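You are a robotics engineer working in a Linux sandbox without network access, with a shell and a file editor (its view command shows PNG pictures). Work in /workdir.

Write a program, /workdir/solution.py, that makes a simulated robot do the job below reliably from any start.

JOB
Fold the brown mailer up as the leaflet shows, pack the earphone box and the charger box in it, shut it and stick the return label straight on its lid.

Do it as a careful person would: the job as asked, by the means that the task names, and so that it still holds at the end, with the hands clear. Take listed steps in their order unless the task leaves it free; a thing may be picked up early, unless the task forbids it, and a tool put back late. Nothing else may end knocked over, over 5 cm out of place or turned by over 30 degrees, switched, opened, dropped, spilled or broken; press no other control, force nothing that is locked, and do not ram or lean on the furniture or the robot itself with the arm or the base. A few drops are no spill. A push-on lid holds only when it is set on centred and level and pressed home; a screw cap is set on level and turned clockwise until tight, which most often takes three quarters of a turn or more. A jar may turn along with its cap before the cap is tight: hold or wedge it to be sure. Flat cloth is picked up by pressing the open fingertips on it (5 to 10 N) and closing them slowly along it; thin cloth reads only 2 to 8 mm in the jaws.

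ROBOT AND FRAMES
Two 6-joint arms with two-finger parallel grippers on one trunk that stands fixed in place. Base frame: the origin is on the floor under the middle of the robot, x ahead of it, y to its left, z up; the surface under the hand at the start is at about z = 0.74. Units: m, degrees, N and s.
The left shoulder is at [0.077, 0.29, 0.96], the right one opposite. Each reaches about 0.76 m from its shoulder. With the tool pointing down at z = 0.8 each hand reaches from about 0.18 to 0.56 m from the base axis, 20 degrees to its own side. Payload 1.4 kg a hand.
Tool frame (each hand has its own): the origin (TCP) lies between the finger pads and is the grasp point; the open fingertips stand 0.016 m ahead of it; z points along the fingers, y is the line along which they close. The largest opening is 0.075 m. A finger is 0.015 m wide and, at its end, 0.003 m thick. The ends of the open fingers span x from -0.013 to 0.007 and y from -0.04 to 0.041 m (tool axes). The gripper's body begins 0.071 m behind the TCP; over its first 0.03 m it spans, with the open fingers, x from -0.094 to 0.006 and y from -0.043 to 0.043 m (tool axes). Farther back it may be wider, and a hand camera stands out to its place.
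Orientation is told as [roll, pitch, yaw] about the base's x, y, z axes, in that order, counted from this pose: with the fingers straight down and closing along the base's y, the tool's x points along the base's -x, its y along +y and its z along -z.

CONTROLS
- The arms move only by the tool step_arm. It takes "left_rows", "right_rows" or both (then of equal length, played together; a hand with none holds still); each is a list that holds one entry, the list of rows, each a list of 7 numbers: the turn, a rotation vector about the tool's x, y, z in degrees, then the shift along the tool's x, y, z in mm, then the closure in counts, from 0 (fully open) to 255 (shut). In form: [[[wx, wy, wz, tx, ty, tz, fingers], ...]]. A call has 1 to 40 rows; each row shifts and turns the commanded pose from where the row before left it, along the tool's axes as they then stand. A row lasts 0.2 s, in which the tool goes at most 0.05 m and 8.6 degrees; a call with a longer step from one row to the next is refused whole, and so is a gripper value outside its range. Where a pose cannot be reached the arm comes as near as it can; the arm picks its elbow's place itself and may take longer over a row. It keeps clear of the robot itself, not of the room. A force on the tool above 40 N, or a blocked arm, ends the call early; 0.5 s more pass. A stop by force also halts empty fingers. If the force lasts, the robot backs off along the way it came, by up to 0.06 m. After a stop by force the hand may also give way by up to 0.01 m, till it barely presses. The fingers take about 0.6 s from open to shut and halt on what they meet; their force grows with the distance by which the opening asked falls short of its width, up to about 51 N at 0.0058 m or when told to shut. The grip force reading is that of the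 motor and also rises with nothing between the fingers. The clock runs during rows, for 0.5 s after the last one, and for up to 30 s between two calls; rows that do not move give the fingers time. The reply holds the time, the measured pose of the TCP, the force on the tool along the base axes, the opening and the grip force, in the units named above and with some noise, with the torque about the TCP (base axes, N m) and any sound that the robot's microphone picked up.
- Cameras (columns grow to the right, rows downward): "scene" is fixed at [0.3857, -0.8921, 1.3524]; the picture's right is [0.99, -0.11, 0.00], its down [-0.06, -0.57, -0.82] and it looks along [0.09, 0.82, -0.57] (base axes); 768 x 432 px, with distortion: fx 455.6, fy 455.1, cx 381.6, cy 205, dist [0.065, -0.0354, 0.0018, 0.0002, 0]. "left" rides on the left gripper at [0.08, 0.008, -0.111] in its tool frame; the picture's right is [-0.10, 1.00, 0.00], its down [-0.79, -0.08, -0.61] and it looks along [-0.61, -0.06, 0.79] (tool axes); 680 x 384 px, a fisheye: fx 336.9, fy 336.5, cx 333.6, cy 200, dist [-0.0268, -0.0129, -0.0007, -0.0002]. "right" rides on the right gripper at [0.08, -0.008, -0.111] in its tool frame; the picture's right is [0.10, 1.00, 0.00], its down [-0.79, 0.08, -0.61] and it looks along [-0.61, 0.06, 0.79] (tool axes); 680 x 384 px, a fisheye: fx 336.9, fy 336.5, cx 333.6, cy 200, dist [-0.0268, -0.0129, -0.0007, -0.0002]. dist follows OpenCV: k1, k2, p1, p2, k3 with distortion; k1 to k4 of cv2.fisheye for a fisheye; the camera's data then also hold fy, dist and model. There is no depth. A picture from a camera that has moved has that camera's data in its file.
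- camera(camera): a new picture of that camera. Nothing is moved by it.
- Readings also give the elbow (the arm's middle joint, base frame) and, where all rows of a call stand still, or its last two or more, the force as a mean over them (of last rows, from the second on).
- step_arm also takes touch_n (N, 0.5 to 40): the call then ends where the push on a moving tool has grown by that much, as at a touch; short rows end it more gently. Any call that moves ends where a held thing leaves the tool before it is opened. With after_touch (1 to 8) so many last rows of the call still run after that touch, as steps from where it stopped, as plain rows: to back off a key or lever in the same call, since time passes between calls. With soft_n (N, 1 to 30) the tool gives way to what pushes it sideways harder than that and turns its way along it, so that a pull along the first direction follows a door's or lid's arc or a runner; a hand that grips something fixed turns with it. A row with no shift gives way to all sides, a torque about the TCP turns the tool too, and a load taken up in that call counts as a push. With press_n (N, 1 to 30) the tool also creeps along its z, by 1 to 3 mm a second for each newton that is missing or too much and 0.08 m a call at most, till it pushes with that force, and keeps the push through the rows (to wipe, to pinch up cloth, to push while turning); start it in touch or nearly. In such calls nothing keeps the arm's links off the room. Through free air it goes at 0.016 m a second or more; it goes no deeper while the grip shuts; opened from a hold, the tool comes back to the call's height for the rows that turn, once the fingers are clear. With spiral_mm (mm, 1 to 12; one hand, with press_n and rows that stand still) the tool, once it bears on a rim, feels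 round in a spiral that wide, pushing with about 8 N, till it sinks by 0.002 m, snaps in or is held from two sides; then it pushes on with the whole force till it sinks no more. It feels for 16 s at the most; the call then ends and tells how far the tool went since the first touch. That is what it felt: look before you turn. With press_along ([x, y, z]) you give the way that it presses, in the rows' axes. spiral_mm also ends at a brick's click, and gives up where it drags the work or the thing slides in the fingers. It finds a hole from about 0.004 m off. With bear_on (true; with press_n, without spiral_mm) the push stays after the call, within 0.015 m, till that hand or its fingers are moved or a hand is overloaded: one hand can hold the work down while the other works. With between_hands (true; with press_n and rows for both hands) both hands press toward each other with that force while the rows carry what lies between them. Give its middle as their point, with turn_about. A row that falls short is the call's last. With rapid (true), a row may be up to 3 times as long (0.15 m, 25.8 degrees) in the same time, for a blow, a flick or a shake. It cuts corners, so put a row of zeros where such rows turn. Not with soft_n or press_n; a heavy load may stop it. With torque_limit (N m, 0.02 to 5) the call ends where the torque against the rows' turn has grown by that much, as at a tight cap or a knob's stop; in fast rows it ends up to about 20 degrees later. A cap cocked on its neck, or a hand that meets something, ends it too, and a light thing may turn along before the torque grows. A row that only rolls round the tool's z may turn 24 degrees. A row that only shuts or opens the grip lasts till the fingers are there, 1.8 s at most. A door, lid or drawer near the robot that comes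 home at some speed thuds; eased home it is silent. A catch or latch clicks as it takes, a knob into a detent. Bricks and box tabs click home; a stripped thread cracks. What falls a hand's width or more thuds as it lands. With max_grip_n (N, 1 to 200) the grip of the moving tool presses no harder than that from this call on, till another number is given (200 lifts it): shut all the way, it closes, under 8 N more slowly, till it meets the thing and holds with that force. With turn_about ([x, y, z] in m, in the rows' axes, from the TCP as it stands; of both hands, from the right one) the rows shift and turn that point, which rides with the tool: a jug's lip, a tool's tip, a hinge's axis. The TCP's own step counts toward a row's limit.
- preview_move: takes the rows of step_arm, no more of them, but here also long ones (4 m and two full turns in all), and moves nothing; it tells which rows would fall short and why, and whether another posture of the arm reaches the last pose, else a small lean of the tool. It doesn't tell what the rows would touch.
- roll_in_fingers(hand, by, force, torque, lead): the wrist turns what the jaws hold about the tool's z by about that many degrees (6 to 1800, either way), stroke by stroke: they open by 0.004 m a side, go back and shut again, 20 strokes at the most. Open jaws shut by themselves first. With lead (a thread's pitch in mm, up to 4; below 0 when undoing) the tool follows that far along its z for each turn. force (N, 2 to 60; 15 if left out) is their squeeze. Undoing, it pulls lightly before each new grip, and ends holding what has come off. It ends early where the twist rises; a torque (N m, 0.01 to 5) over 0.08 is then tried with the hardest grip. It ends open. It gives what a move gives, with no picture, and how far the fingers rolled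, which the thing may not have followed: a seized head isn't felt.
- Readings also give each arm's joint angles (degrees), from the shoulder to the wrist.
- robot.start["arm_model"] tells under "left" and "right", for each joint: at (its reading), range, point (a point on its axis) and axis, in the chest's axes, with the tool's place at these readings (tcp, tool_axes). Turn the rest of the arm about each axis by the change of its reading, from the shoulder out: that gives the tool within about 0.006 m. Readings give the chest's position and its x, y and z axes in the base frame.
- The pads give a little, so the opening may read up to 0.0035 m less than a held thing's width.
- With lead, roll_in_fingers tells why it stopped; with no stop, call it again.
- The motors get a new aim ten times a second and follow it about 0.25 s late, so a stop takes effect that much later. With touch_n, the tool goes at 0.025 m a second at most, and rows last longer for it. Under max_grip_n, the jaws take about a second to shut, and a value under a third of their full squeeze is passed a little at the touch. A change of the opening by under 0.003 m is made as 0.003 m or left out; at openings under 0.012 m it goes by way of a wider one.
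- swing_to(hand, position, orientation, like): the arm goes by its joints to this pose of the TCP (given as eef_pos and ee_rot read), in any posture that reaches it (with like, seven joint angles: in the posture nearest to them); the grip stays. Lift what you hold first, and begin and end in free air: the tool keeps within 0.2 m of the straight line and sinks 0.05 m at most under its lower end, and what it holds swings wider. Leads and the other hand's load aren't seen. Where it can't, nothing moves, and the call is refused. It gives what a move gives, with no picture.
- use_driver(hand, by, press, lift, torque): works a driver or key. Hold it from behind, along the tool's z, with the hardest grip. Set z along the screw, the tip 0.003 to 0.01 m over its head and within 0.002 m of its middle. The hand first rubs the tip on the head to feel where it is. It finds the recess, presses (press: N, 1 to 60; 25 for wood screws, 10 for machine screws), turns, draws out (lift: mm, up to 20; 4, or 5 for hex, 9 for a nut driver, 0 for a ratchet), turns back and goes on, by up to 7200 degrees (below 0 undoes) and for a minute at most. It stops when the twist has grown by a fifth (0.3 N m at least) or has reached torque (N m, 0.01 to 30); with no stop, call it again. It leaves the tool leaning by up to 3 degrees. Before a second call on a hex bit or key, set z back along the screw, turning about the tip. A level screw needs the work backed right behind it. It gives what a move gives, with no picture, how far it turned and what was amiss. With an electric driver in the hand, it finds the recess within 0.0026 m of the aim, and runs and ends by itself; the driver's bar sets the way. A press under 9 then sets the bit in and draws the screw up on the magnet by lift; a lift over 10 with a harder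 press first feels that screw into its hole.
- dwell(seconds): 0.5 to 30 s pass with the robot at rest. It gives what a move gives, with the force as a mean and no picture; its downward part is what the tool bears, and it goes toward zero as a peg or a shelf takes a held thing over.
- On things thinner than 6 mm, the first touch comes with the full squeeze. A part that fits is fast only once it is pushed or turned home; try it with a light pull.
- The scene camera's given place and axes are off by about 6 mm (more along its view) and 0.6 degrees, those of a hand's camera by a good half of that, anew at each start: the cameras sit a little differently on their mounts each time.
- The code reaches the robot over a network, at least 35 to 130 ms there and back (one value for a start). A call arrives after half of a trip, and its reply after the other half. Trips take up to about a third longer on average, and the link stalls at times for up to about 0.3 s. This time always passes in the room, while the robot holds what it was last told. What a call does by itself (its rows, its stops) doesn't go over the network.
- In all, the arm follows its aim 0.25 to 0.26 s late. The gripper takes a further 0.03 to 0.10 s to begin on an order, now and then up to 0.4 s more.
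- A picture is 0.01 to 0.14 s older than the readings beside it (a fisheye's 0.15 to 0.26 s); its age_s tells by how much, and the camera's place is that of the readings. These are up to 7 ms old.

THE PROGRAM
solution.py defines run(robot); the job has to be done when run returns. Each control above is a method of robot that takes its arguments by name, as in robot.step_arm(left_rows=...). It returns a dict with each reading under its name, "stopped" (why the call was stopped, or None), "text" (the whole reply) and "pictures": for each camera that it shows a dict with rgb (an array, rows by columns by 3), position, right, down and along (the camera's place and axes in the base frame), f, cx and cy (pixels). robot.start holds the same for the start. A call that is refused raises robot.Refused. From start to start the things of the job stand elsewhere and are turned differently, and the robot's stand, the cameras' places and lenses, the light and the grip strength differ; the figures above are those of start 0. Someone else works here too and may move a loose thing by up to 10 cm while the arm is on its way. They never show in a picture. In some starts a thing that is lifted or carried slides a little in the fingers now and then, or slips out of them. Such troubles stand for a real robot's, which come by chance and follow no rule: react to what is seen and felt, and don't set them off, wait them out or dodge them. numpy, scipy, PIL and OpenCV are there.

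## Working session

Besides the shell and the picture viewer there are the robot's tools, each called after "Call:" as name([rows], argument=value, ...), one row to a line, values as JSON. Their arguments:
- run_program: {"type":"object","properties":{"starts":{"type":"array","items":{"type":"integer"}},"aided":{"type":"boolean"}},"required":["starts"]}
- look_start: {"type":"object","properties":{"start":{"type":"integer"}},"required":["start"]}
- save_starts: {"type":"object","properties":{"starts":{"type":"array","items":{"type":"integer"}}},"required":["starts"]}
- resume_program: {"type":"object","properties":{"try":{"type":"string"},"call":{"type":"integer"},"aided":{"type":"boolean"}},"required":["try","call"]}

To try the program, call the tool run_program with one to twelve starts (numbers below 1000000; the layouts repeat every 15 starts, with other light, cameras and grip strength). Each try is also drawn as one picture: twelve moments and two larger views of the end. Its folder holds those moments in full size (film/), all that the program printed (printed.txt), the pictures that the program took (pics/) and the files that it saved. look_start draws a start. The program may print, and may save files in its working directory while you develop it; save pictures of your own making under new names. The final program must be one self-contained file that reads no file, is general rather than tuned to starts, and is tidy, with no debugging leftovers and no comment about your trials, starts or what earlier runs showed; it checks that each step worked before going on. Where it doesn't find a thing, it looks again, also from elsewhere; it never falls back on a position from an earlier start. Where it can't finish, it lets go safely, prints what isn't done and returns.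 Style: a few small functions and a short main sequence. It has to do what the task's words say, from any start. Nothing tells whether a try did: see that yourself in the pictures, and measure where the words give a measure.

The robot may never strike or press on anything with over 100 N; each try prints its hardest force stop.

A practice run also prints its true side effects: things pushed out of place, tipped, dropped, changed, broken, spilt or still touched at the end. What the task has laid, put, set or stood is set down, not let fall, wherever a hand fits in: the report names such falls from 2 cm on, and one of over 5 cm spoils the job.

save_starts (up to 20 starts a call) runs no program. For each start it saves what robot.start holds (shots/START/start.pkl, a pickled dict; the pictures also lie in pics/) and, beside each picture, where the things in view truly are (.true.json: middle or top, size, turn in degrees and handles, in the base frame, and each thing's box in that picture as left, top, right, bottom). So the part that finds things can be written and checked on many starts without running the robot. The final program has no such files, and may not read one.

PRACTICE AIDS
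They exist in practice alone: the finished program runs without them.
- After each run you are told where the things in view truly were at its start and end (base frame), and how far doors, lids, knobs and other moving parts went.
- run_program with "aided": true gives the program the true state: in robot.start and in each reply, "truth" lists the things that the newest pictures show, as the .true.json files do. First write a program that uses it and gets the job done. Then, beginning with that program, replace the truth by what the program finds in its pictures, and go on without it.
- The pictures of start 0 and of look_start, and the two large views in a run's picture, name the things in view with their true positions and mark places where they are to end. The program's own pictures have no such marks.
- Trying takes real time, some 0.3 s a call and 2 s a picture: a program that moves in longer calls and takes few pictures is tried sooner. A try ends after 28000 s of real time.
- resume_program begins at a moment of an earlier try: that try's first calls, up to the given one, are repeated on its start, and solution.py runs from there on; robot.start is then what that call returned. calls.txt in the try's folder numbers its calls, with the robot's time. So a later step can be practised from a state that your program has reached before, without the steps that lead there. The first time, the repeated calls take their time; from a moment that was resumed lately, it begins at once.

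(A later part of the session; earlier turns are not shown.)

```bash
cd /workdir && sed -n 370,702p ops.py
```

```text
        bring_round(job)
    for _ in range(5):
        ends = np.array([things[name], things[name] @ pose(rz(180))])
        costs = grasp_cost(job, name, ends, PACKING)
        things[name] = ends[costs.argmin()]
        job.note('pack', name, costs ** .5, things[name][:2, 3] / MM, round(heading(things[name])))  #dev
        if costs.min() > HARD:
            park(job, name, np.zeros((0, 3)))
        elif take_box(job, hand, name, PACKING):
            break
    require(job.carried, f'the {name} could not be taken')
    job.go(hand, on_box(hand, things[name], PACKING, 15))
    travel(job, *[on_box(hand, hand.box, PACKING, 100, 0, x, y) for y in (-22, -5)], speed=28)
    job.sight(hand, hand.stay(), loose={'lid': 3})
    slot = hand.box @ pose(p=hand.flip @ (x, 8, 0) * MM)
    score, seen = find_at(job, hand, name, 97)
    slip = inv(hand.now @ inv(on_box(hand, np.eye(4), PACKING, 100)[0])) @ seen
    job.note('in hand', name, '%.2f' % score, slip[:3, 3] / MM, '%.1f' % wrap(heading(slip), 180), job.whereis(name), job.where())  #dev
    require(hand.opening > .03, f'the {name} has slipped out')
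    if score > SURE[name]:
        slot = slot @ pose(p=(0, np.clip(-slip[1, 3], -.006, .004), 0))
    require(set_down(job, hand, name, lambda z, down: on_box(hand, slot, PACKING, z, down), 3), f'the {name} has slipped out')
    score, seen = find_at(job, hand, name, 3)
    middle = (inv(hand.box) @ seen)[:2, 3] / MM
    job.note('packed', name, '%.2f' % score, middle, job.whereis(name), job.where())  #dev
    require(score > .3 and (np.abs(middle) < (70, 45)).all(), f'the {name} does not lie in the mailer')
    job.go(hand, on_box(hand, hand.box, PACKING, 115, 0, x, -20))
    job.done.add(name)


# ---------------------------------------------------------------- shutting

def fork(hand, x, y, z, push=(0, 0, 0), opening=55, yaw=90):
    """The waypoint of the front finger of a hand that reaches in from the side."""
    return hand.at(x, y, z, yaw, 70, finger=-opening / 2, push=push)


def hold_lid(job, hand):
    """Pinches the upright lid from the side, unless the hand does so already."""
    if hand.grip != SHUT:
        job.sight(hand, hand.at(200, 20, 160, 60, 45), fork(hand, 160, 29, 130), loose={'lid': 3}, grip=counts(55))
        job.go(hand, fork(hand, 140, 29, 116), fork(hand, 58, 29, 116), max_grip_n=200)
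        job.go(hand, *[fork(hand, 58, 55, 116, opening=3)] * 4, grip=SHUT)
    require(hand.opening > MM, 'the lid is not held')


def on_flap(hand, angle, load=0., out=0):
    u, n = arc(angle)
    up, forward = 49 * u - 3 * n
    return fork(hand, 55 + out, 56.5 - forward + np.interp(angle, [30, 90], [4, 0]), 178.5 + up, (0, -load * (n[1] + .15), load * n[0]))


def fold_flap(job):
    holder, hand = job.hands
    if strayed(job):
        bring_round(job)
    hold_lid(job, holder)
    job.sight(hand, hand.at(200, 0, 170, 70, 40), loose={'lid': 3}, grip=counts(55))
    job.go(hand, fork(hand, 160, 20, 200))
    job.look(hand, {'lid': 3})
    job.go(hand, on_flap(hand, -25, out=70), on_flap(hand, -25), on_flap(hand, -5), max_grip_n=200)
    job.insist(hand, [on_flap(hand, a, np.interp(a, [0, 20], [1, 5])) for a in (5, 15, 25, 40, 55, 70, 85, 100, 113, 125, 134)], holder)
    job.ang('flap', ('right',))  #dev
    job.relax()
    job.move({hand: [on_flap(hand, a, f, out) for a, f, out in ((125, 2, 0), (110, 1, 0), (90, 0, 0), (65, 0, 0), (65, 0, 60))], holder: [holder.stay()]})
    job.sight(hand, fork(hand, 170, 30, 150), loose={'lid': 3, 'flap': (66, 40, 10)})
    require(job.angles['flap'] > 48, 'the flap does not stay folded')


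def on_wing(hand, angle, load=0., up=0):
    u, n = arc(angle)
    x, forward = 42 * u - 3 * n
    return fork(hand, 86 + x, 56.5 - forward + np.interp(angle, [30, 90], [4, 0]), 116 + up, (load * n[0], -load * n[1], 0), yaw=np.interp(angle, [-5, 25], [78, 90]))


def fold_wing(job, hand, holder):
    """Sweeps a wing round and pinches it flat on the lid, so that it stands square when it has sprung back."""
    job.go(hand, on_wing(hand, -25, up=65), on_wing(hand, -25), on_wing(hand, -5), grip=counts(55), max_grip_n=200)
    job.insist(hand, [on_wing(hand, a, np.interp(a, [0, 20], [1, 4])) for a in (5, 15, 30, 45, 60, 75, 90, 105, 120, 132, 132)], holder)
    job.go(hand, *[fork(hand, 57, 36, 116, (-2, 2, 0), 30)] * 2, grip=counts(30))
    job.relax()
    hand.grip = SHUT
    job.move({hand: [fork(hand, 57, 53, 116, opening=6)] * 4, holder: [holder.stay()]})
    job.tell(hand, 'flat'); job.ang('flat', (hand.side,))  #dev
    require(4 < hand.opening / MM < 8, f'the {hand.side} wing is not folded flat')
    job.angles[hand.side + ' wing'] = 172


def fold_wings(job):
    left, right = job.hands
    hold_lid(job, left)
    job.sight(right, fork(right, 170, 30, 150), loose={'lid': 3, 'flap': 6}, grip=counts(55))
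    fold_wing(job, right, left)
    job.go(left, fork(left, 58, 36, 116, opening=40), fork(left, 150, 36, 125, opening=40), grip=counts(40))
    job.sight(left, fork(left, 170, 30, 150), loose={'lid': 3})
    fold_wing(job, left, right)
    for hand in (right, left):
        job.go(hand, *[fork(hand, 57, 36, 116, opening=30)] * 2, grip=counts(30), max_grip_n=200)
        job.go(hand, *[on_wing(hand, a) for a in (132, 120, 105, 90, 75)], fork(hand, 140, 15, 125), grip=counts(55), speed=12)
        job.angles[hand.side + ' wing'] = 100
    job.sight(left, left.at(200, 0, 160, 90, 45), loose={'lid': 3, 'flap': 10, 'left wing': 8, 'right wing': 8}, grip=OPEN)


def on_corner(hand, lid, flap, spare=0, down=0, up=0):
    """The waypoint and the opening of a hand with one fingertip on the flap and one on the lid's back, or spare mm short of it."""
    (u, n), (v, m), roll = arc(lid), arc(lid + flap), max(-8, lid + flap / 2 - 90)
    front = 110 * u + 34 * v - 1.5 * m
    opening = (front @ n + 1.5) / np.cos(np.radians(roll - lid)) + spare
    return hand.at(8, 56.5 - front[1], 68.5 + front[0] + up, 90, 20, finger=-opening / 2, push=(0, 0, -down), roll=roll), opening


def on_top(hand, lid, down=0, roll=0, opening=60):
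    """The waypoint of the rear fingertip on the lid."""
    u, n = arc(lid)
    up, forward = 77 * u - 1.5 * n
    return hand.at(8, 56.5 - forward, 68.5 + up, 90, 20, finger=opening / 2, push=(0, 0, -down), roll=roll)


def lead_flap(job):
    """Pushes the flap down on the wings, and tips the lid over with both between the fingers till the flap is behind the front wall."""
    watcher, hand = job.hands
    job.sight(hand, hand.at(150, 20, 200, 90, 50), hand.at(100, 20, 230, 90, 40), loose={'lid': 3, 'flap': 5}, grip=counts(50))
    job.go(hand, hand.at(30, 50, 240, 90, 20), max_grip_n=200)
    job.look(hand, {'lid': 3, 'flap': 3})
    start, rest = job.angles['lid'], job.angles['flap']

    def press(lid, flap, **how):
        lid = max(start, lid)
        return on_corner(hand, lid, flap, 50 - on_corner(hand, lid, flap)[1], **how)[0]

    def tip_over(lids):
        for lid in lids:
            waypoint, opening = on_corner(hand, max(start, lid), 115, down=np.interp(lid, [14, 45], [6, 3.5]))
            job.go(hand, waypoint, waypoint, grip=counts(opening))
            job.tell(hand, 'corner %.0f' % lid, -opening / 2); job.ang('', ('left',))  #dev

    job.go(hand, *[press(0, rest, up=up) for up in (35, 10, 3)])
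    job.go(hand, *[press(a, b, down=f) for a, b, f in ((0, rest, .5), (3, 80, 2.5), (5, 92, 4), (6, 102, 5), (7, 110, 6), (7, 110, 6))], speed=8)
    tip_over((8, 17, 26, 36, 46))
    job.angles.update(lid=max(start, 46), flap=112)
    require(job.watch(watcher, {'lid': 8, 'flap': 8}) and job.angles['flap'] > 104, 'the flap is not held in')
    tip_over(np.array([54, 61, 68]) + np.clip(46 - job.angles['lid'], -5, 12))
    job.go(hand, on_top(hand, 70, 4, 22, 44), grip=counts(44))
    job.go(hand, on_top(hand, 72, 4, 8, 52), grip=counts(52))
    job.angles.update(lid=72, flap=100)


def shut_lid(job):
    """Leads the flap in and presses the lid home."""
    watcher, hand = job.hands
    job.sight(watcher, watcher.at(200, 0, 160, 90, 45), loose={'lid': (0, 20, 40, 60, 80), 'flap': (65, 95)}, grip=OPEN)
    if job.angles['lid'] < 62:
        lead_flap(job)
    else:
        job.sight(hand, hand.at(150, 20, 180, 90, 40), loose={'lid': 3}, grip=counts(60))
        job.go(hand, *[raised(on_top(hand, job.angles['lid']), up) for up in (60, 20, 5)])
    job.ang('pushed', ('left',))  #dev
    job.go(hand, *[on_top(hand, lid, down) for lid, down in ((76, 4), (82, 5), (87, 7), (90, 10), (90, 14), (90, 14))], grip=counts(60), speed=12)
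    job.tell(hand, 'home', 30)  #dev
    home = hand.tip(30)[2] < 74
    let_go(job, hand)
    job.angles.update({'flap': 88, 'left wing': 90, 'right wing': 90})
    job.sight(hand, hand.at(170, 0, 150, 80, 40), loose={'lid': (91, 72, 54, 36)})
    job.ang('shut', ('left',))  #dev
    require(home and job.angles['lid'] > 78, 'the lid does not stay shut')
    job.angles['lid'] = 91


# ---------------------------------------------------------------- the label
PEELING = ((-32, 85), (-36, 100), (-40, 120), (-45, 145), (-60, 175))
LAYING = ((-20, 130), (-22, 115), (-26, 100), (-30, 85), (-30, 78), (-30, 78))


def on_label(grasp, place, pitch, y, z, down=0, opening=0):
    """The waypoint of a pinch on the label's near end; with an opening, that of the finger on its printed face.

    The grasp is the hand, the side on which its camera lies, and its slant in the plane of the label."""
    hand, side, slant = grasp
    return hand.at(6 * side, y, z, 90 * side, slant * side, -pitch * side, side * opening / 2, (0, 0, -down), box=place)


def label_spot(hand):
    return hand.box @ pose(p=(.02, .002, 0))


def label_grasp(job):
    """The grasp and the pitch that best reach both the label and the lid."""
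    def cost(option):
        (hand, _, slant), pitch = grasp, _ = option
        taking = np.array([on_label(grasp, job.site.things['label'], pitch, *p)[0] for p in ((-70, 140), (-55, 75), (-29, 75), *PEELING)])
        laying = np.array([on_label(grasp, label_spot(hand), *p)[0] for p in ((45, -20, 185), (45, -30, 78), (-8, -30, 70), (-8, -13, 110))])
        points = spread(taking, hand_points(30))
        clear = np.minimum(job.site.clearance(points, feeder=False), outside(job.box, points, *STANDING[0]))
        return lack(hand.room(taking), 14) + lack(hand.room(laying), 14) + lack(clear.ravel(), 15) + abs(pitch - 55) + slant

    best = min([((hand, side, slant), pitch) for hand in job.hands[::-1] for side in (1, -1) for slant in (0, 12, 24) for pitch in (35, 45, 55, 65)], key=cost)
    job.note('label grasp', best[0][0].side, best[0][1:], best[1], 'cost %.0f' % cost(best) ** .5)  #dev
    return best


def take_label(job):
    """Pinches the label's free end and peels it off the feeder."""
    def at(y, z):
        return on_label(job.grasp, job.site.things['label'], pitch, y, z)

    job.grasp, pitch = label_grasp(job)
    hand = job.grasp[0]
    job.move({h: [raised(h.stay(), 50), h.home() if h is hand else h.home(.47)] for h in job.hands}, **FAST)
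    job.go(hand, at(-90, 200), at(-70, 140), grip=counts(30), max_grip_n=200, **FAST)
    if find_again(job, hand, 'label') is None:
        job.go(hand, raised(hand.stay(), 60), hand.home(), **FAST)
        search(job, 'label')
        raise Failed('the label has moved')
    job.go(hand, at(-62, 85), at(-55, 75), speed=15)
    job.insist(hand, [at(y, 75) for y in (-55, -55, -42, -29, -29)], speed=8)
    job.tell(hand, 'at label'); job.note(apply(inv(job.site.things['label']) @ hand.now, (0, 0, .016)) / MM)  #dev
    job.go(hand, *[at(-29, 75)] * 4, grip=SHUT, max_grip_n=15)
    job.relax()
    job.go(hand, *[at(y, z) for y, z in PEELING], speed=8)
    require(find_again(job, hand, 'label') is None, 'the label has stayed on the feeder')


def stick_label(job):
    """Lays the label on the lid, and pins it with one finger while the other lets go of its glue."""
    def at(*how):
        return on_label(job.grasp, label_spot(hand), *how)

    hand = job.grasp[0]
    job.go(hand, at(45, -20, 185), grip=SHUT, speed=20)
    job.sight(hand, at(45, -20, 150))
    job.go(hand, *[at(45, y, z) for y, z in LAYING], speed=8)
    job.go(hand, *[at(pitch, -30, z, f) for pitch, z, f in ((25, 75, 0), (5, 72, 0), (-8, 70, 2), (-8, 70, 5))], speed=8, spin=4)
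    job.ang('pinned', (hand.side,)); job.note(job.whereis('label'), job.where())  #dev
    for opening in (10, 25, 45, 52):
        job.go(hand, *[at(-8, -30 + opening / 3, 70, 5, opening)] * 2, grip=counts(opening), max_grip_n=200)
    job.go(hand, *[at(-8, -13, z, 0, 52) for z in (70, 110)], speed=15)


def smooth_label(job):
    """Strokes the label down from its middle to its ends, and sees that it lies straight."""
    def at(z, down=0):
        return hand.at(0, 0, z, 90, 15, push=(0, 0, -down), box=label_spot(hand))

    hand = job.right
    job.go(job.left, job.left.lifted(150), job.left.home(), **FAST)
    job.sight(hand, hand.lifted(150), hand.at(90, 0, 150, 90, 20), grip=OPEN)
    job.note(job.whereis('label'), job.where())  #dev
    job.go(hand, *[at(z, f) for z, f in ((120, 0), (85, 0), (75, 0), (70, 2), (70, 6))], grip=counts(8), speed=20)
    for opening in (25, 45, 60, 72):
        job.go(hand, at(70, 6), grip=counts(opening))
    job.sight(hand, at(70), at(100), hand.at(90, 0, 150, 90, 20))
    picture, spot = job.view(hand), label_spot(hand)
    score, seen = find({**picture, 'pose': pose(p=(0, 0, 6 * MM)) @ picture['pose']}, 'stuck label', (spot[:2, 3] - .06, spot[:2, 3] + .06))
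    job.note('stuck %.2f' % score, (inv(spot) @ seen)[:2, 3] / MM, '%.1f' % heading(inv(spot) @ seen), job.whereis('label'), job.where())  #dev
    job.go(hand, hand.home(), **FAST)
    require(score > .5 and abs(wrap(heading(inv(spot) @ seen), 180)) < 8, 'the label does not lie straight on the lid')


# ---------------------------------------------------------------- laying the work out
BEARING = np.r_[rectangle(186, 113), [(-205, 37, 0), (-205, -37, 0), (150, 37, 0), (150, -37, 0), (111, 56, 0)]] * MM
CLOSING = on_table(.385, -.06, -98)
SIDE_SPOTS = np.array([(side * x, y, 0) for side in (-1, 1) for x, y in ((215, -10), (190, -10), (155, -30))]) * MM
FLAT_SPOTS = np.array([(0, y, 0) for y in (-90, 0, 90, 180, 265)] + [(side * x, y, 0) for side in (-1, 1) for x, y in ((190, 0), (125, 0), (60, 180), (60, -90))]) * MM


def wall_work(job):
    """The main waypoints, hand by hand, of folding the front wall and the back wall."""
    left, right = job.hands
    return ([(left, [on_side(left, 90), on_side(left, 3)])]
            + [(right, [prying(right, wall, 45, beyond=6), prying(right, wall, down=14), prying(right, wall, 0, 48)]) for wall in PRIES]
            + [(right, [on_wall(right, wall, 16, out=25 if wall == 'back' else 10, pitch=28)] + [on_wall(right, wall, a) for a in (50, 90, 120, 150)])
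               for wall in PRIES])


def ear_work(job):
    """The main waypoints of turning the ears in."""
    return ([(hand, [on_side(hand, 90), on_side(hand, 3)]) for hand in job.hands]
            + [(hand, [on_ear(hand, end, EARS[end][0][0], out=40 * (end == 'back'), up=30)] + [on_ear(hand, end, a) for a, *_ in EARS[end][1::2]])
               for hand in job.hands for end in EARS])


def side_work(job):
    """The main waypoints of folding the side walls."""
    return ([(job.right, [on_front(job.right, 93)]), (job.right, [on_lid(job.right, 84), tilted(job.right, on_lid(job.right, 84), 4, 45)])]
            + [(hand, [rising(hand, 9, 11, out=35), rising(hand, 9, 11), rising(hand, 42, 18), rising(hand, 90, 18, opening=64), astride(hand, 55, 64, 45),
                       astride(hand, 20, 20), astride(hand, 20, 9, down=11)]) for hand in job.hands])


def closing_work(job):
    """The main waypoints of packing, shutting and labelling."""
    left, right = job.hands
    return ([(left, [astride(left, 32, 9), astride(left, 110, 24, 10)]),
             (left, [on_box(left, left.box, PACKING, z, 0, x, y) for x in SLOTS.values() for z, y in ((100, -22), (6, 8))]),
             (right, [on_flap(right, -25, out=70)] + [on_flap(right, a) for a in (-25, 55, 134)]),
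             (right, [on_corner(right, lid, flap)[0] for lid, flap in ((0, 65), (8, 115), (70, 115))] + [on_top(right, 90)])]
            + [(hand, [fork(hand, 160, 29, 130), on_wing(hand, -25), on_wing(hand, 90), fork(hand, 57, 53, 116, opening=6)]) for hand in job.hands])


def shift_for(job, work, bearing, worth):
    """Slides the mailer by its flat sides to where this work is best done, if that gains enough; gives its spot."""
    target, gain = best_pose(job, work, job.outline(), bearing, job.box, BOXES)
    if gain < worth:
        return job.box
    for hand in job.hands:
        if hand.push.any():
            let_go(job, hand, 100)
        job.go(hand, hand.home(), **FAST)
    slide(job, np.array([blend(job.box, target, t) for t in np.linspace(0, 1, 9)]), SIDE_SPOTS)
    job.go(job.left, job.left.home(), **FAST)
    return target


def clear_way(job, points, mailer):
    """Parks the small boxes that lie in the way of these points."""
    low = points[points[:, 2] < TABLE + .035] * (1, 1, 0) + (0, 0, TABLE)
    for name in sorted(BOXES, key=lambda name: -job.site.things[name][1, 3]):
        gap = job.site.clearance(low, [name], False, False).min()
        job.note('gap', name, round(gap))  #dev
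        if gap < 12:
            park(job, name, low, mailer)
    travel(job, job.left.home())


def lay_out(job):
    """Clears the small boxes away and slides the blank to where both hands reach all its creases."""
    walls, sides, base = wall_work(job) + ear_work(job), side_work(job), RIM[np.abs(RIM[:, 1]) < .06][::2]
    first, _ = best_pose(job, walls, RIM[::2], BEARING, on_table(.38, -.18, -92))
    second, _ = best_pose(job, sides, base, BEARING[:4], first)
    third, _ = best_pose(job, closing_work(job), BEARING[:4], BEARING[:4], CLOSING)
    passed = spread(slide_path(job, first), RIM[::2])[2:]
    clear_way(job, np.concatenate([*passed, apply(first, swept(walls)), apply(second, np.r_[swept(sides), base]), apply(third, RIM[OWNER == 0])]), third)
    job.sight(job.right, job.right.over(apply(job.box, (0, .05, 0)), 170))
    slide(job, slide_path(job, first), FLAT_SPOTS)
```

```bash
cd /workdir && cat model.py see.py
```

```text
from core import *

# ---------------------------------------------------------------- the mailer
# Its frame: X to the right, Y from the front wall to the lid, Z up from the table; lengths in mm.


def both_halves(half):
    return half + [(-x, y) for x, y in half[::-1] if x]


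def make_panels():
    """Each panel of the flat blank: its parent, the way it extends, its crease's place, its outline.

    The base and the back wall each turn against the table, as the blank may tip over onto its lid."""
    panels = {
        'base': (None, (0, -1), -56.5, both_halves([(93.3, -56.5), (93.3, 56.5)])),
        'front': ('base', (0, -1), 56.5, both_halves([(0, -112.5), (7, -115.5), (10, -123), (90, -123), (90, -56.5)])),
        'back': (None, (0, 1), 56.5, both_halves([(90, 56.5), (90, 123.5)])),
        'lid': ('back', (0, 1), 123.5, both_halves([(82.5, 123.5), (82.5, 233.5)])),
        'flap': ('lid', (0, 1), 233.5, both_halves([(77, 233.5), (77, 275), (74, 285), (67, 292), (57, 294.5)]))}
    ear = [(90, 59.5), (138, 59.5), (141, 62.5), (141, 105.5), (116, 120), (90, 120.5)]
    inner = [(167.1, 53.5), (230.5, 50.7), (230.5, 40), (233.5, 39), (233.5, 21), (230.5, 20)]
    for side, sign in (('right', 1), ('left', -1)):
        for name, parent, crease, outline in (
                ('front ear', 'front', 90, [(x, -y) for x, y in ear]),
                ('back ear', 'back', 90, ear),
                ('outer', 'base', 93.3, [(93.3, -58), (160.3, -57.7), (160.3, 57.7), (93.3, 58)]),
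                ('top', side + ' outer', 160.3, [(160.3, -53.5), (167.1, -53.5), (167.1, 53.5), (160.3, 53.5)]),
                ('inner', side + ' top', 167.1, inner + [(x, -y) for x, y in inner[::-1]]),
                ('wing', 'lid', 82.3, [(82.3, 127), (102, 133.3), (122, 150), (139, 173), (139, 206), (82.3, 226)])):
            panels[side + ' ' + name] = (parent, (sign, 0), crease, [(sign * x, y) for x, y in outline])
    return panels


def make_rim():
    """Points along all outlines: the panel's number, the point, and the outline's direction there."""
    owner, points, along = [], [], []
    for number, (*_, outline) in enumerate(PANELS.values()):
        for a, b in zip(np.array(outline), np.roll(outline, -1, 0)):
            count = int(np.ceil(np.linalg.norm(b - a) / 5))
            for t in (np.arange(count) + .5) / count:
                owner.append(number)
                points.append([*(a + (b - a) * t) * MM, 0])
                along.append([*unit(b - a), 0])
    return np.array(owner), np.array(points), np.array(along)


PANELS = make_panels()
OWNER, RIM, ALONG = make_rim()


def fold(angles):
    """Where each panel goes when the creases stand at these angles."""
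    places = {}
    for name, (parent, way, crease, _) in PANELS.items():
        R = turn(np.radians(angles.get(name, 0)) * np.array([way[1], -way[0], 0]))
        point = np.array([way[0] * crease * MM, way[1] * crease * MM, CARD / 2])
        places[name] = places.get(parent, np.eye(4)) @ pose(R, point - R @ point)
    return places


def carry(angles, owner, points):
    M = np.array(list(fold(angles).values()))[owner]
    return np.einsum('nij,nj->ni', M[:, :3, :3], points) + M[:, :3, 3]


def silhouette(picture, camera, angles):
    """The rim points that bound the mailer in the picture: owners, flat points, pixels and outward normals."""
    owner, points = np.r_[OWNER, OWNER], np.r_[RIM, RIM + (0, 0, CARD)]
    pixels = project(picture, camera, carry(angles, owner, points))
    ahead = project(picture, camera, carry(angles, owner, points + np.r_[ALONG, ALONG] * MM))
    normals = unit(ahead - pixels + 1e-9)[:, ::-1] * (1, -1)
    zoom = 2
    mask = np.zeros(np.array(picture['rgb'].shape[:2]) * zoom, np.uint8)
    for number in range(len(PANELS)):
        low, high = np.rint(pixels[owner == number] * zoom * 8).clip(-1e5, 1e5).astype(np.int32).reshape(2, -1, 2)
        for polygon in (low, high, (low + high) // 2):
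            cv2.fillPoly(mask, [polygon], 1, shift=3)
        for a, b in zip(low, high):
            cv2.line(mask, a, b, 1, 1, shift=3)
    mask = cv2.morphologyEx(mask, cv2.MORPH_CLOSE, np.ones((9, 9))).astype(np.float32)
    across = sample(mask, (pixels[:, None] + normals[:, None] * np.array([-4, -1.2, 1.2, 4])[:, None]) * zoom)
    normals *= np.where(across[:, :1] > across[:, 3:], 1, -1)
    keep = (np.minimum(across[:, :2].sum(1), across[:, 2:].sum(1)) < .3) & (np.abs(across[:, 0] - across[:, 3]) > .9)
    keep &= ((pixels - np.roll(pixels, len(RIM), 0)) * normals).sum(1) >= 0
    return owner[keep], points[keep], pixels[keep], normals[keep]


def brownness(rgb):
    return (rgb[..., 0] - rgb[..., 2]) / (rgb.sum(-1) + .15)


def card_edges(brown, bright, pixels, normals, reach):
    """How far along each normal the card ends, and whether such an end was found."""
    steps = np.arange(-reach - 3, reach + 3.01, .5)
    line = pixels[:, None] + normals[:, None] * steps[:, None]
    w, v = sample(brown, line), sample(bright, line)
    drop = np.nan_to_num(w[:, 4:-8] - w[:, 8:-4]) * (v[:, 12:] > .5 * v[:, :-12]) * (w[:, :-12] > .08) * (w[:, 12:] < .075)
    i, k = np.arange(len(pixels)), drop.argmax(1).clip(1, drop.shape[1] - 2)
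    a, b, c = drop[i, k - 1], drop[i, k], drop[i, k + 1]
    return steps[6:-6][k] + .25 * (a - c) / np.minimum(a - 2 * b + c, -1e-6), (b > .04) & (b >= np.maximum(a, c))


def track(picture, camera, angles, loose, sway, slide, reaches):
    """Fits the card's edges in the picture, given the camera's pose in the mailer's frame.

    The camera may be off by sway (mm, degrees), the mailer may have slid on the table by slide (mm, degrees)
    and the loose creases may be off by so many degrees. Gives the camera's pose, the mailer's slide,
    the creases' angles, and the number of edge points that fit."""
    rgb = cv2.GaussianBlur(picture['rgb'], (0, 0), .7)
    brown, bright = brownness(rgb), rgb.mean(2)
    spread = np.r_[[sway[0] * MM] * 3, [np.radians(sway[1])] * 3, [slide[0] * MM] * 2, np.radians([slide[1], *loose.values()])]
    x, count, share = np.zeros(len(spread)), 0, 0

    def state(x):
        slid = pose(turn((0, 0, x[8])), (x[6], x[7], 0))
        turned = {name: angles.get(name, 0) + np.degrees(a) for name, a in zip(loose, x[9:])}
        return inv(slid) @ nudge(camera, x[:6]), slid, {**angles, **turned}

    for reach in reaches:
        owner, points, pixels, normals = silhouette(picture, *state(x)[::2])
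        if len(owner) < 20:
            break
        shift, found = card_edges(brown, bright, pixels, normals, reach)
        target = pixels + normals * shift[:, None]

        def miss(x):
            C, _, A = state(x)
            return ((project(picture, C, carry(A, owner, points)) - target) * normals).sum(1)

        J = (np.array([miss(x + 1e-5 * e) for e in np.eye(len(x))]) - miss(x)).T / 1e-5
        prior = np.diag((max(1.5, reach / 2) / spread) ** 2)
        for _ in range(4):
            r = miss(x)
            weight = found / (1 + (r / max(.7, reach / 5)) ** 2)
            x = x - np.linalg.solve(J.T @ (J * weight[:, None]) + prior, J.T @ (weight * r) + prior @ x)
        count = int((found & (np.abs(miss(x)) < 1)).sum())
        share = count / max(1, np.isfinite(sample(brown, pixels[:, None])).sum())
        track.info = owner, pixels, normals, found, miss(x)
    track.share = share
    return (*state(x), count, share)
from model import *

# ---------------------------------------------------------------- finding things
BOXES = {'earphone box': (50, 88, 18), 'charger box': (46, 80, 20)}
LABEL = (60, 85, 75)
WORKPLACE = (.1, -.65), (.95, .5)


def from_above(picture, height, corners, cell):
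    """The picture laid out on a level this many mm over the table: the cells' places and colours."""
    xs, ys = (np.arange(a, b, cell * MM) for a, b in zip(*corners))
    grid = np.stack(np.meshgrid(xs, ys, [TABLE + height * MM], indexing='ij'), -1)[:, :, 0]
    pixels = project(picture, picture['pose'], grid.reshape(-1, 3)).reshape(len(xs), len(ys), 2)
    return grid, sample(picture['rgb'], pixels)


def table_colour(picture):
    """The colour in which this camera shows the bare table, the bluest of the large light surfaces."""
    rgb = cv2.GaussianBlur(picture['rgb'].astype(np.float32), (0, 0), 2)
    seen = from_above({**picture, 'rgb': rgb, 'pose': camera_pose(picture)}, 0, ((.34, -.38), (.64, .15)), 5)[1].reshape(-1, 3)
    seen = seen[np.isfinite(seen[:, 0])]
    seen = seen if len(seen) > 500 else rgb[::8, ::8].reshape(-1, 3)
    seen = seen[seen.sum(1) > .55 * np.percentile(seen.sum(1), 90)]
    seen = seen[np.abs(brownness(seen) - np.percentile(brownness(seen), 12)) < .03]
    return (np.median(seen / seen.sum(1, keepdims=True), 0) * np.percentile(seen.sum(1), 70)).astype(np.float32)


def likeness(name, rgb, cell):
    """How much each cell looks like the thing, from -1 to 1; 0 where nothing can be told."""
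    def shaped(image, how, size):
        return cv2.morphologyEx(np.nan_to_num(image, nan=-1), how, np.ones((size // cell | 1,) * 2))

    r, g, b = np.moveaxis(rgb / (rgb.sum(-1, keepdims=True) + .1), -1, 0)
    bright = rgb.mean(-1)
    if name == 'mailer':
        like = np.minimum(r - b - .08, .3 - r + b) * 30 * (bright > .3)
    elif name == 'label':
        like = shaped(np.minimum((bright - .65) * 4, (.12 - np.abs(r - b)) * 20), cv2.MORPH_CLOSE, 4)
        like *= shaped(bright, cv2.MORPH_OPEN, 28) < np.maximum(.6, .7 * shaped(bright, cv2.MORPH_CLOSE, 8))
    elif name == 'stuck label':
        like = shaped((.08 - np.abs(r - b)) * 25, cv2.MORPH_CLOSE, 6)
    else:
        like = np.minimum(g - r - .07, .12 - np.abs(g - b)) * 25 if name == 'earphone box' else np.minimum(r - b - .26, r - g - .16) * 25
        like = shaped(like, cv2.MORPH_CLOSE, 14)
    return np.where(np.isfinite(bright), like.clip(-1, 1), 0).astype(np.float32)


def match(grid, image, outlines, yaws, ring):
    """The score and the pose at which the outlines (mm, by yaw) hold the most of the image, and a ring round them the least."""
    cell, best = (grid[1, 0, 0] - grid[0, 0, 0]) / MM, (-1, None)
    for yaw in yaws:
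        polygons = outlines(yaw)
        half = int((max(np.abs(p).max() for p in polygons) + ring) / cell) + 1
        inside = np.zeros((2 * half + 1,) * 2, np.uint8)
        for p in polygons:
            cv2.fillPoly(inside, [np.rint((p[:, ::-1] / cell + half) * 16).astype(np.int32)], 1, shift=4)
        around = (cv2.distanceTransform(1 - inside, cv2.DIST_L2, 3) * cell <= ring) - inside
        stencil = np.float32(inside - 1. * around)
        fit = cv2.filter2D(image, -1, stencil / np.abs(stencil).sum(), borderType=cv2.BORDER_CONSTANT)
        if fit.max() > best[0]:
            best = fit.max(), pose(rz(yaw), (*grid.reshape(-1, 3)[fit.argmax(), :2], TABLE))
    return best


def rectangle(width, length, z=0):
    return np.array([(x * width / 2, y * length / 2, z) for x, y in ((1, 1), (1, -1), (-1, -1), (-1, 1))])


def cast(picture, place, points, height):
    """Where the camera sees points (mm, from this place on the table) on a level of this height."""
    eye = (picture['pose'] - place)[:3, 3] / MM
    return (eye + (points - eye) * (eye[2] - height) / np.maximum(eye[2] - points[:, 2:], .3 * eye[2]))[:, :2]


def find_mailer(picture, angles, near=None, turned=24):
    """The score and the pose of the mailer: anywhere, or turned about like this pose."""
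    grid, rgb = from_above(picture, 0, ((0, -.75), (.95, .45)), 6)
    panels = [apply(M, np.pad(PANELS[name][3], ((0, 0), (0, 1))) * MM) / MM for name, M in fold(angles).items()]
    yaws = range(0, 360, 4) if near is None else heading(near) + np.arange(-turned, turned + 1, 3)
    for _ in range(1 + bool(angles)):
        place = pose(p=(.4, -.15, TABLE)) if near is None else near
        score, near = match(grid, likeness('mailer', rgb, 6), lambda yaw: [cast(picture, place, p @ rz(yaw).T, 0) for p in panels], yaws, 25)
    return score, near


def find(picture, name, corners=WORKPLACE):
    """The score and the pose of a small box or of the label; its Y runs along the thing, away from the robot."""
    width, length, height = BOXES.get(name, LABEL)
    grid, rgb = from_above(picture, height, corners, 3)
    _, found = match(grid, likeness(name, rgb, 3), lambda yaw: [(rectangle(width, length) @ rz(yaw).T)[:, :2]], range(-180, 0, 9), 15)
    body = np.r_[rectangle(width, length, height), rectangle(width, length, 0 if name in BOXES else height)]

    def silhouette(yaw):
        return [cv2.convexHull(np.float32(cast(picture, found, body @ rz(yaw).T, height)))[:, 0]]

    grid, rgb = from_above(picture, height, (found[:2, 3] - .09, found[:2, 3] + .09), 1)
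    return match(grid, likeness(name, rgb, 1), silhouette, heading(found) + np.arange(-10, 11), 12)


def find_edge(pictures, outward, span, turns):
    """The frame, with X outward, of the nearest long straight line where the bare table ends; None if there is none."""
    found = []
    for yaw in outward + np.array(turns):
        F = pose(rz(yaw), (.47, -.1, 0))
        votes = 0
        for picture in pictures:
            grid, rgb = from_above({**picture, 'pose': inv(F) @ picture['pose']}, 0, ((span[0] - .02, -.25), (span[1], .25)), 3)
            rgb = cv2.blur(rgb, (3, 1))
            inner, outer = rgb[:-4], rgb[4:]
            bare = (np.abs(brownness(inner)) < .025) & (inner.mean(-1) > .55)
            darker = outer.mean(-1) < .75 * inner.mean(-1) if outward else False
            other = (brownness(outer) - brownness(inner) > .028) & (brownness(outer) < (.4 if outward == 90 else .09)) if outward in (0, 90) else False
            votes = votes + (bare & (darker | other))
        share = np.convolve(np.minimum(votes, 1).mean(1), np.ones(3) / 3, 'same')
        found += [(s, d, F @ pose(p=(d, 0, TABLE))) for s, d in zip(share, grid[2:-2, 0, 0])]
    top = max(s for s, *_ in found)
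    first = min(d for s, d, _ in found if s >= .6 * top)
    find_edge.top = top  #dev
    return max((f for f in found if f[1] < first + .03), key=lambda f: f[0])[2] if top > .2 else None


def outside(place, points, low, high):
    """How far (mm) the points are outside a block that spans from low to high in this frame."""
    local = apply(inv(place), points) / MM
    beyond = np.maximum(low - local, local - high)
    return np.linalg.norm(np.maximum(beyond, 0), axis=-1) + np.minimum(beyond.max(-1), 0)


class Site:
    """The table's edges and the things that stand on it."""

    def __init__(self):
        self.things, self.edges = {}, {}

    def support(self, points):
        """How far (mm) the points are from dropping off the table."""
        return np.min([-apply(inv(F), points)[..., 0] for name, F in self.edges.items() if name != 'leaflet'], 0) / MM

    def clearance(self, points, boxes=(), feeder=True, leaflet=True):
        """How far (mm) the points keep from the leaflet, the label feeder and these small boxes."""
        ahead, _, up = np.moveaxis(apply(inv(self.edges['leaflet']), points) / MM, -1, 0)
        gaps = [.45 * up - ahead] * leaflet
        if feeder:
            gaps += [outside(self.things['label'], points, *block) for block in (((-60, -19, -200), (60, 99, 75)), ((-38, -51, 12), (38, 0, 86)))]
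        for name in boxes:
            width, length, height = BOXES[name]
            gaps.append(outside(self.things[name], points, (-width / 2, -length / 2, -200), (width / 2, length / 2, height)))
        return np.min(gaps, 0)
```

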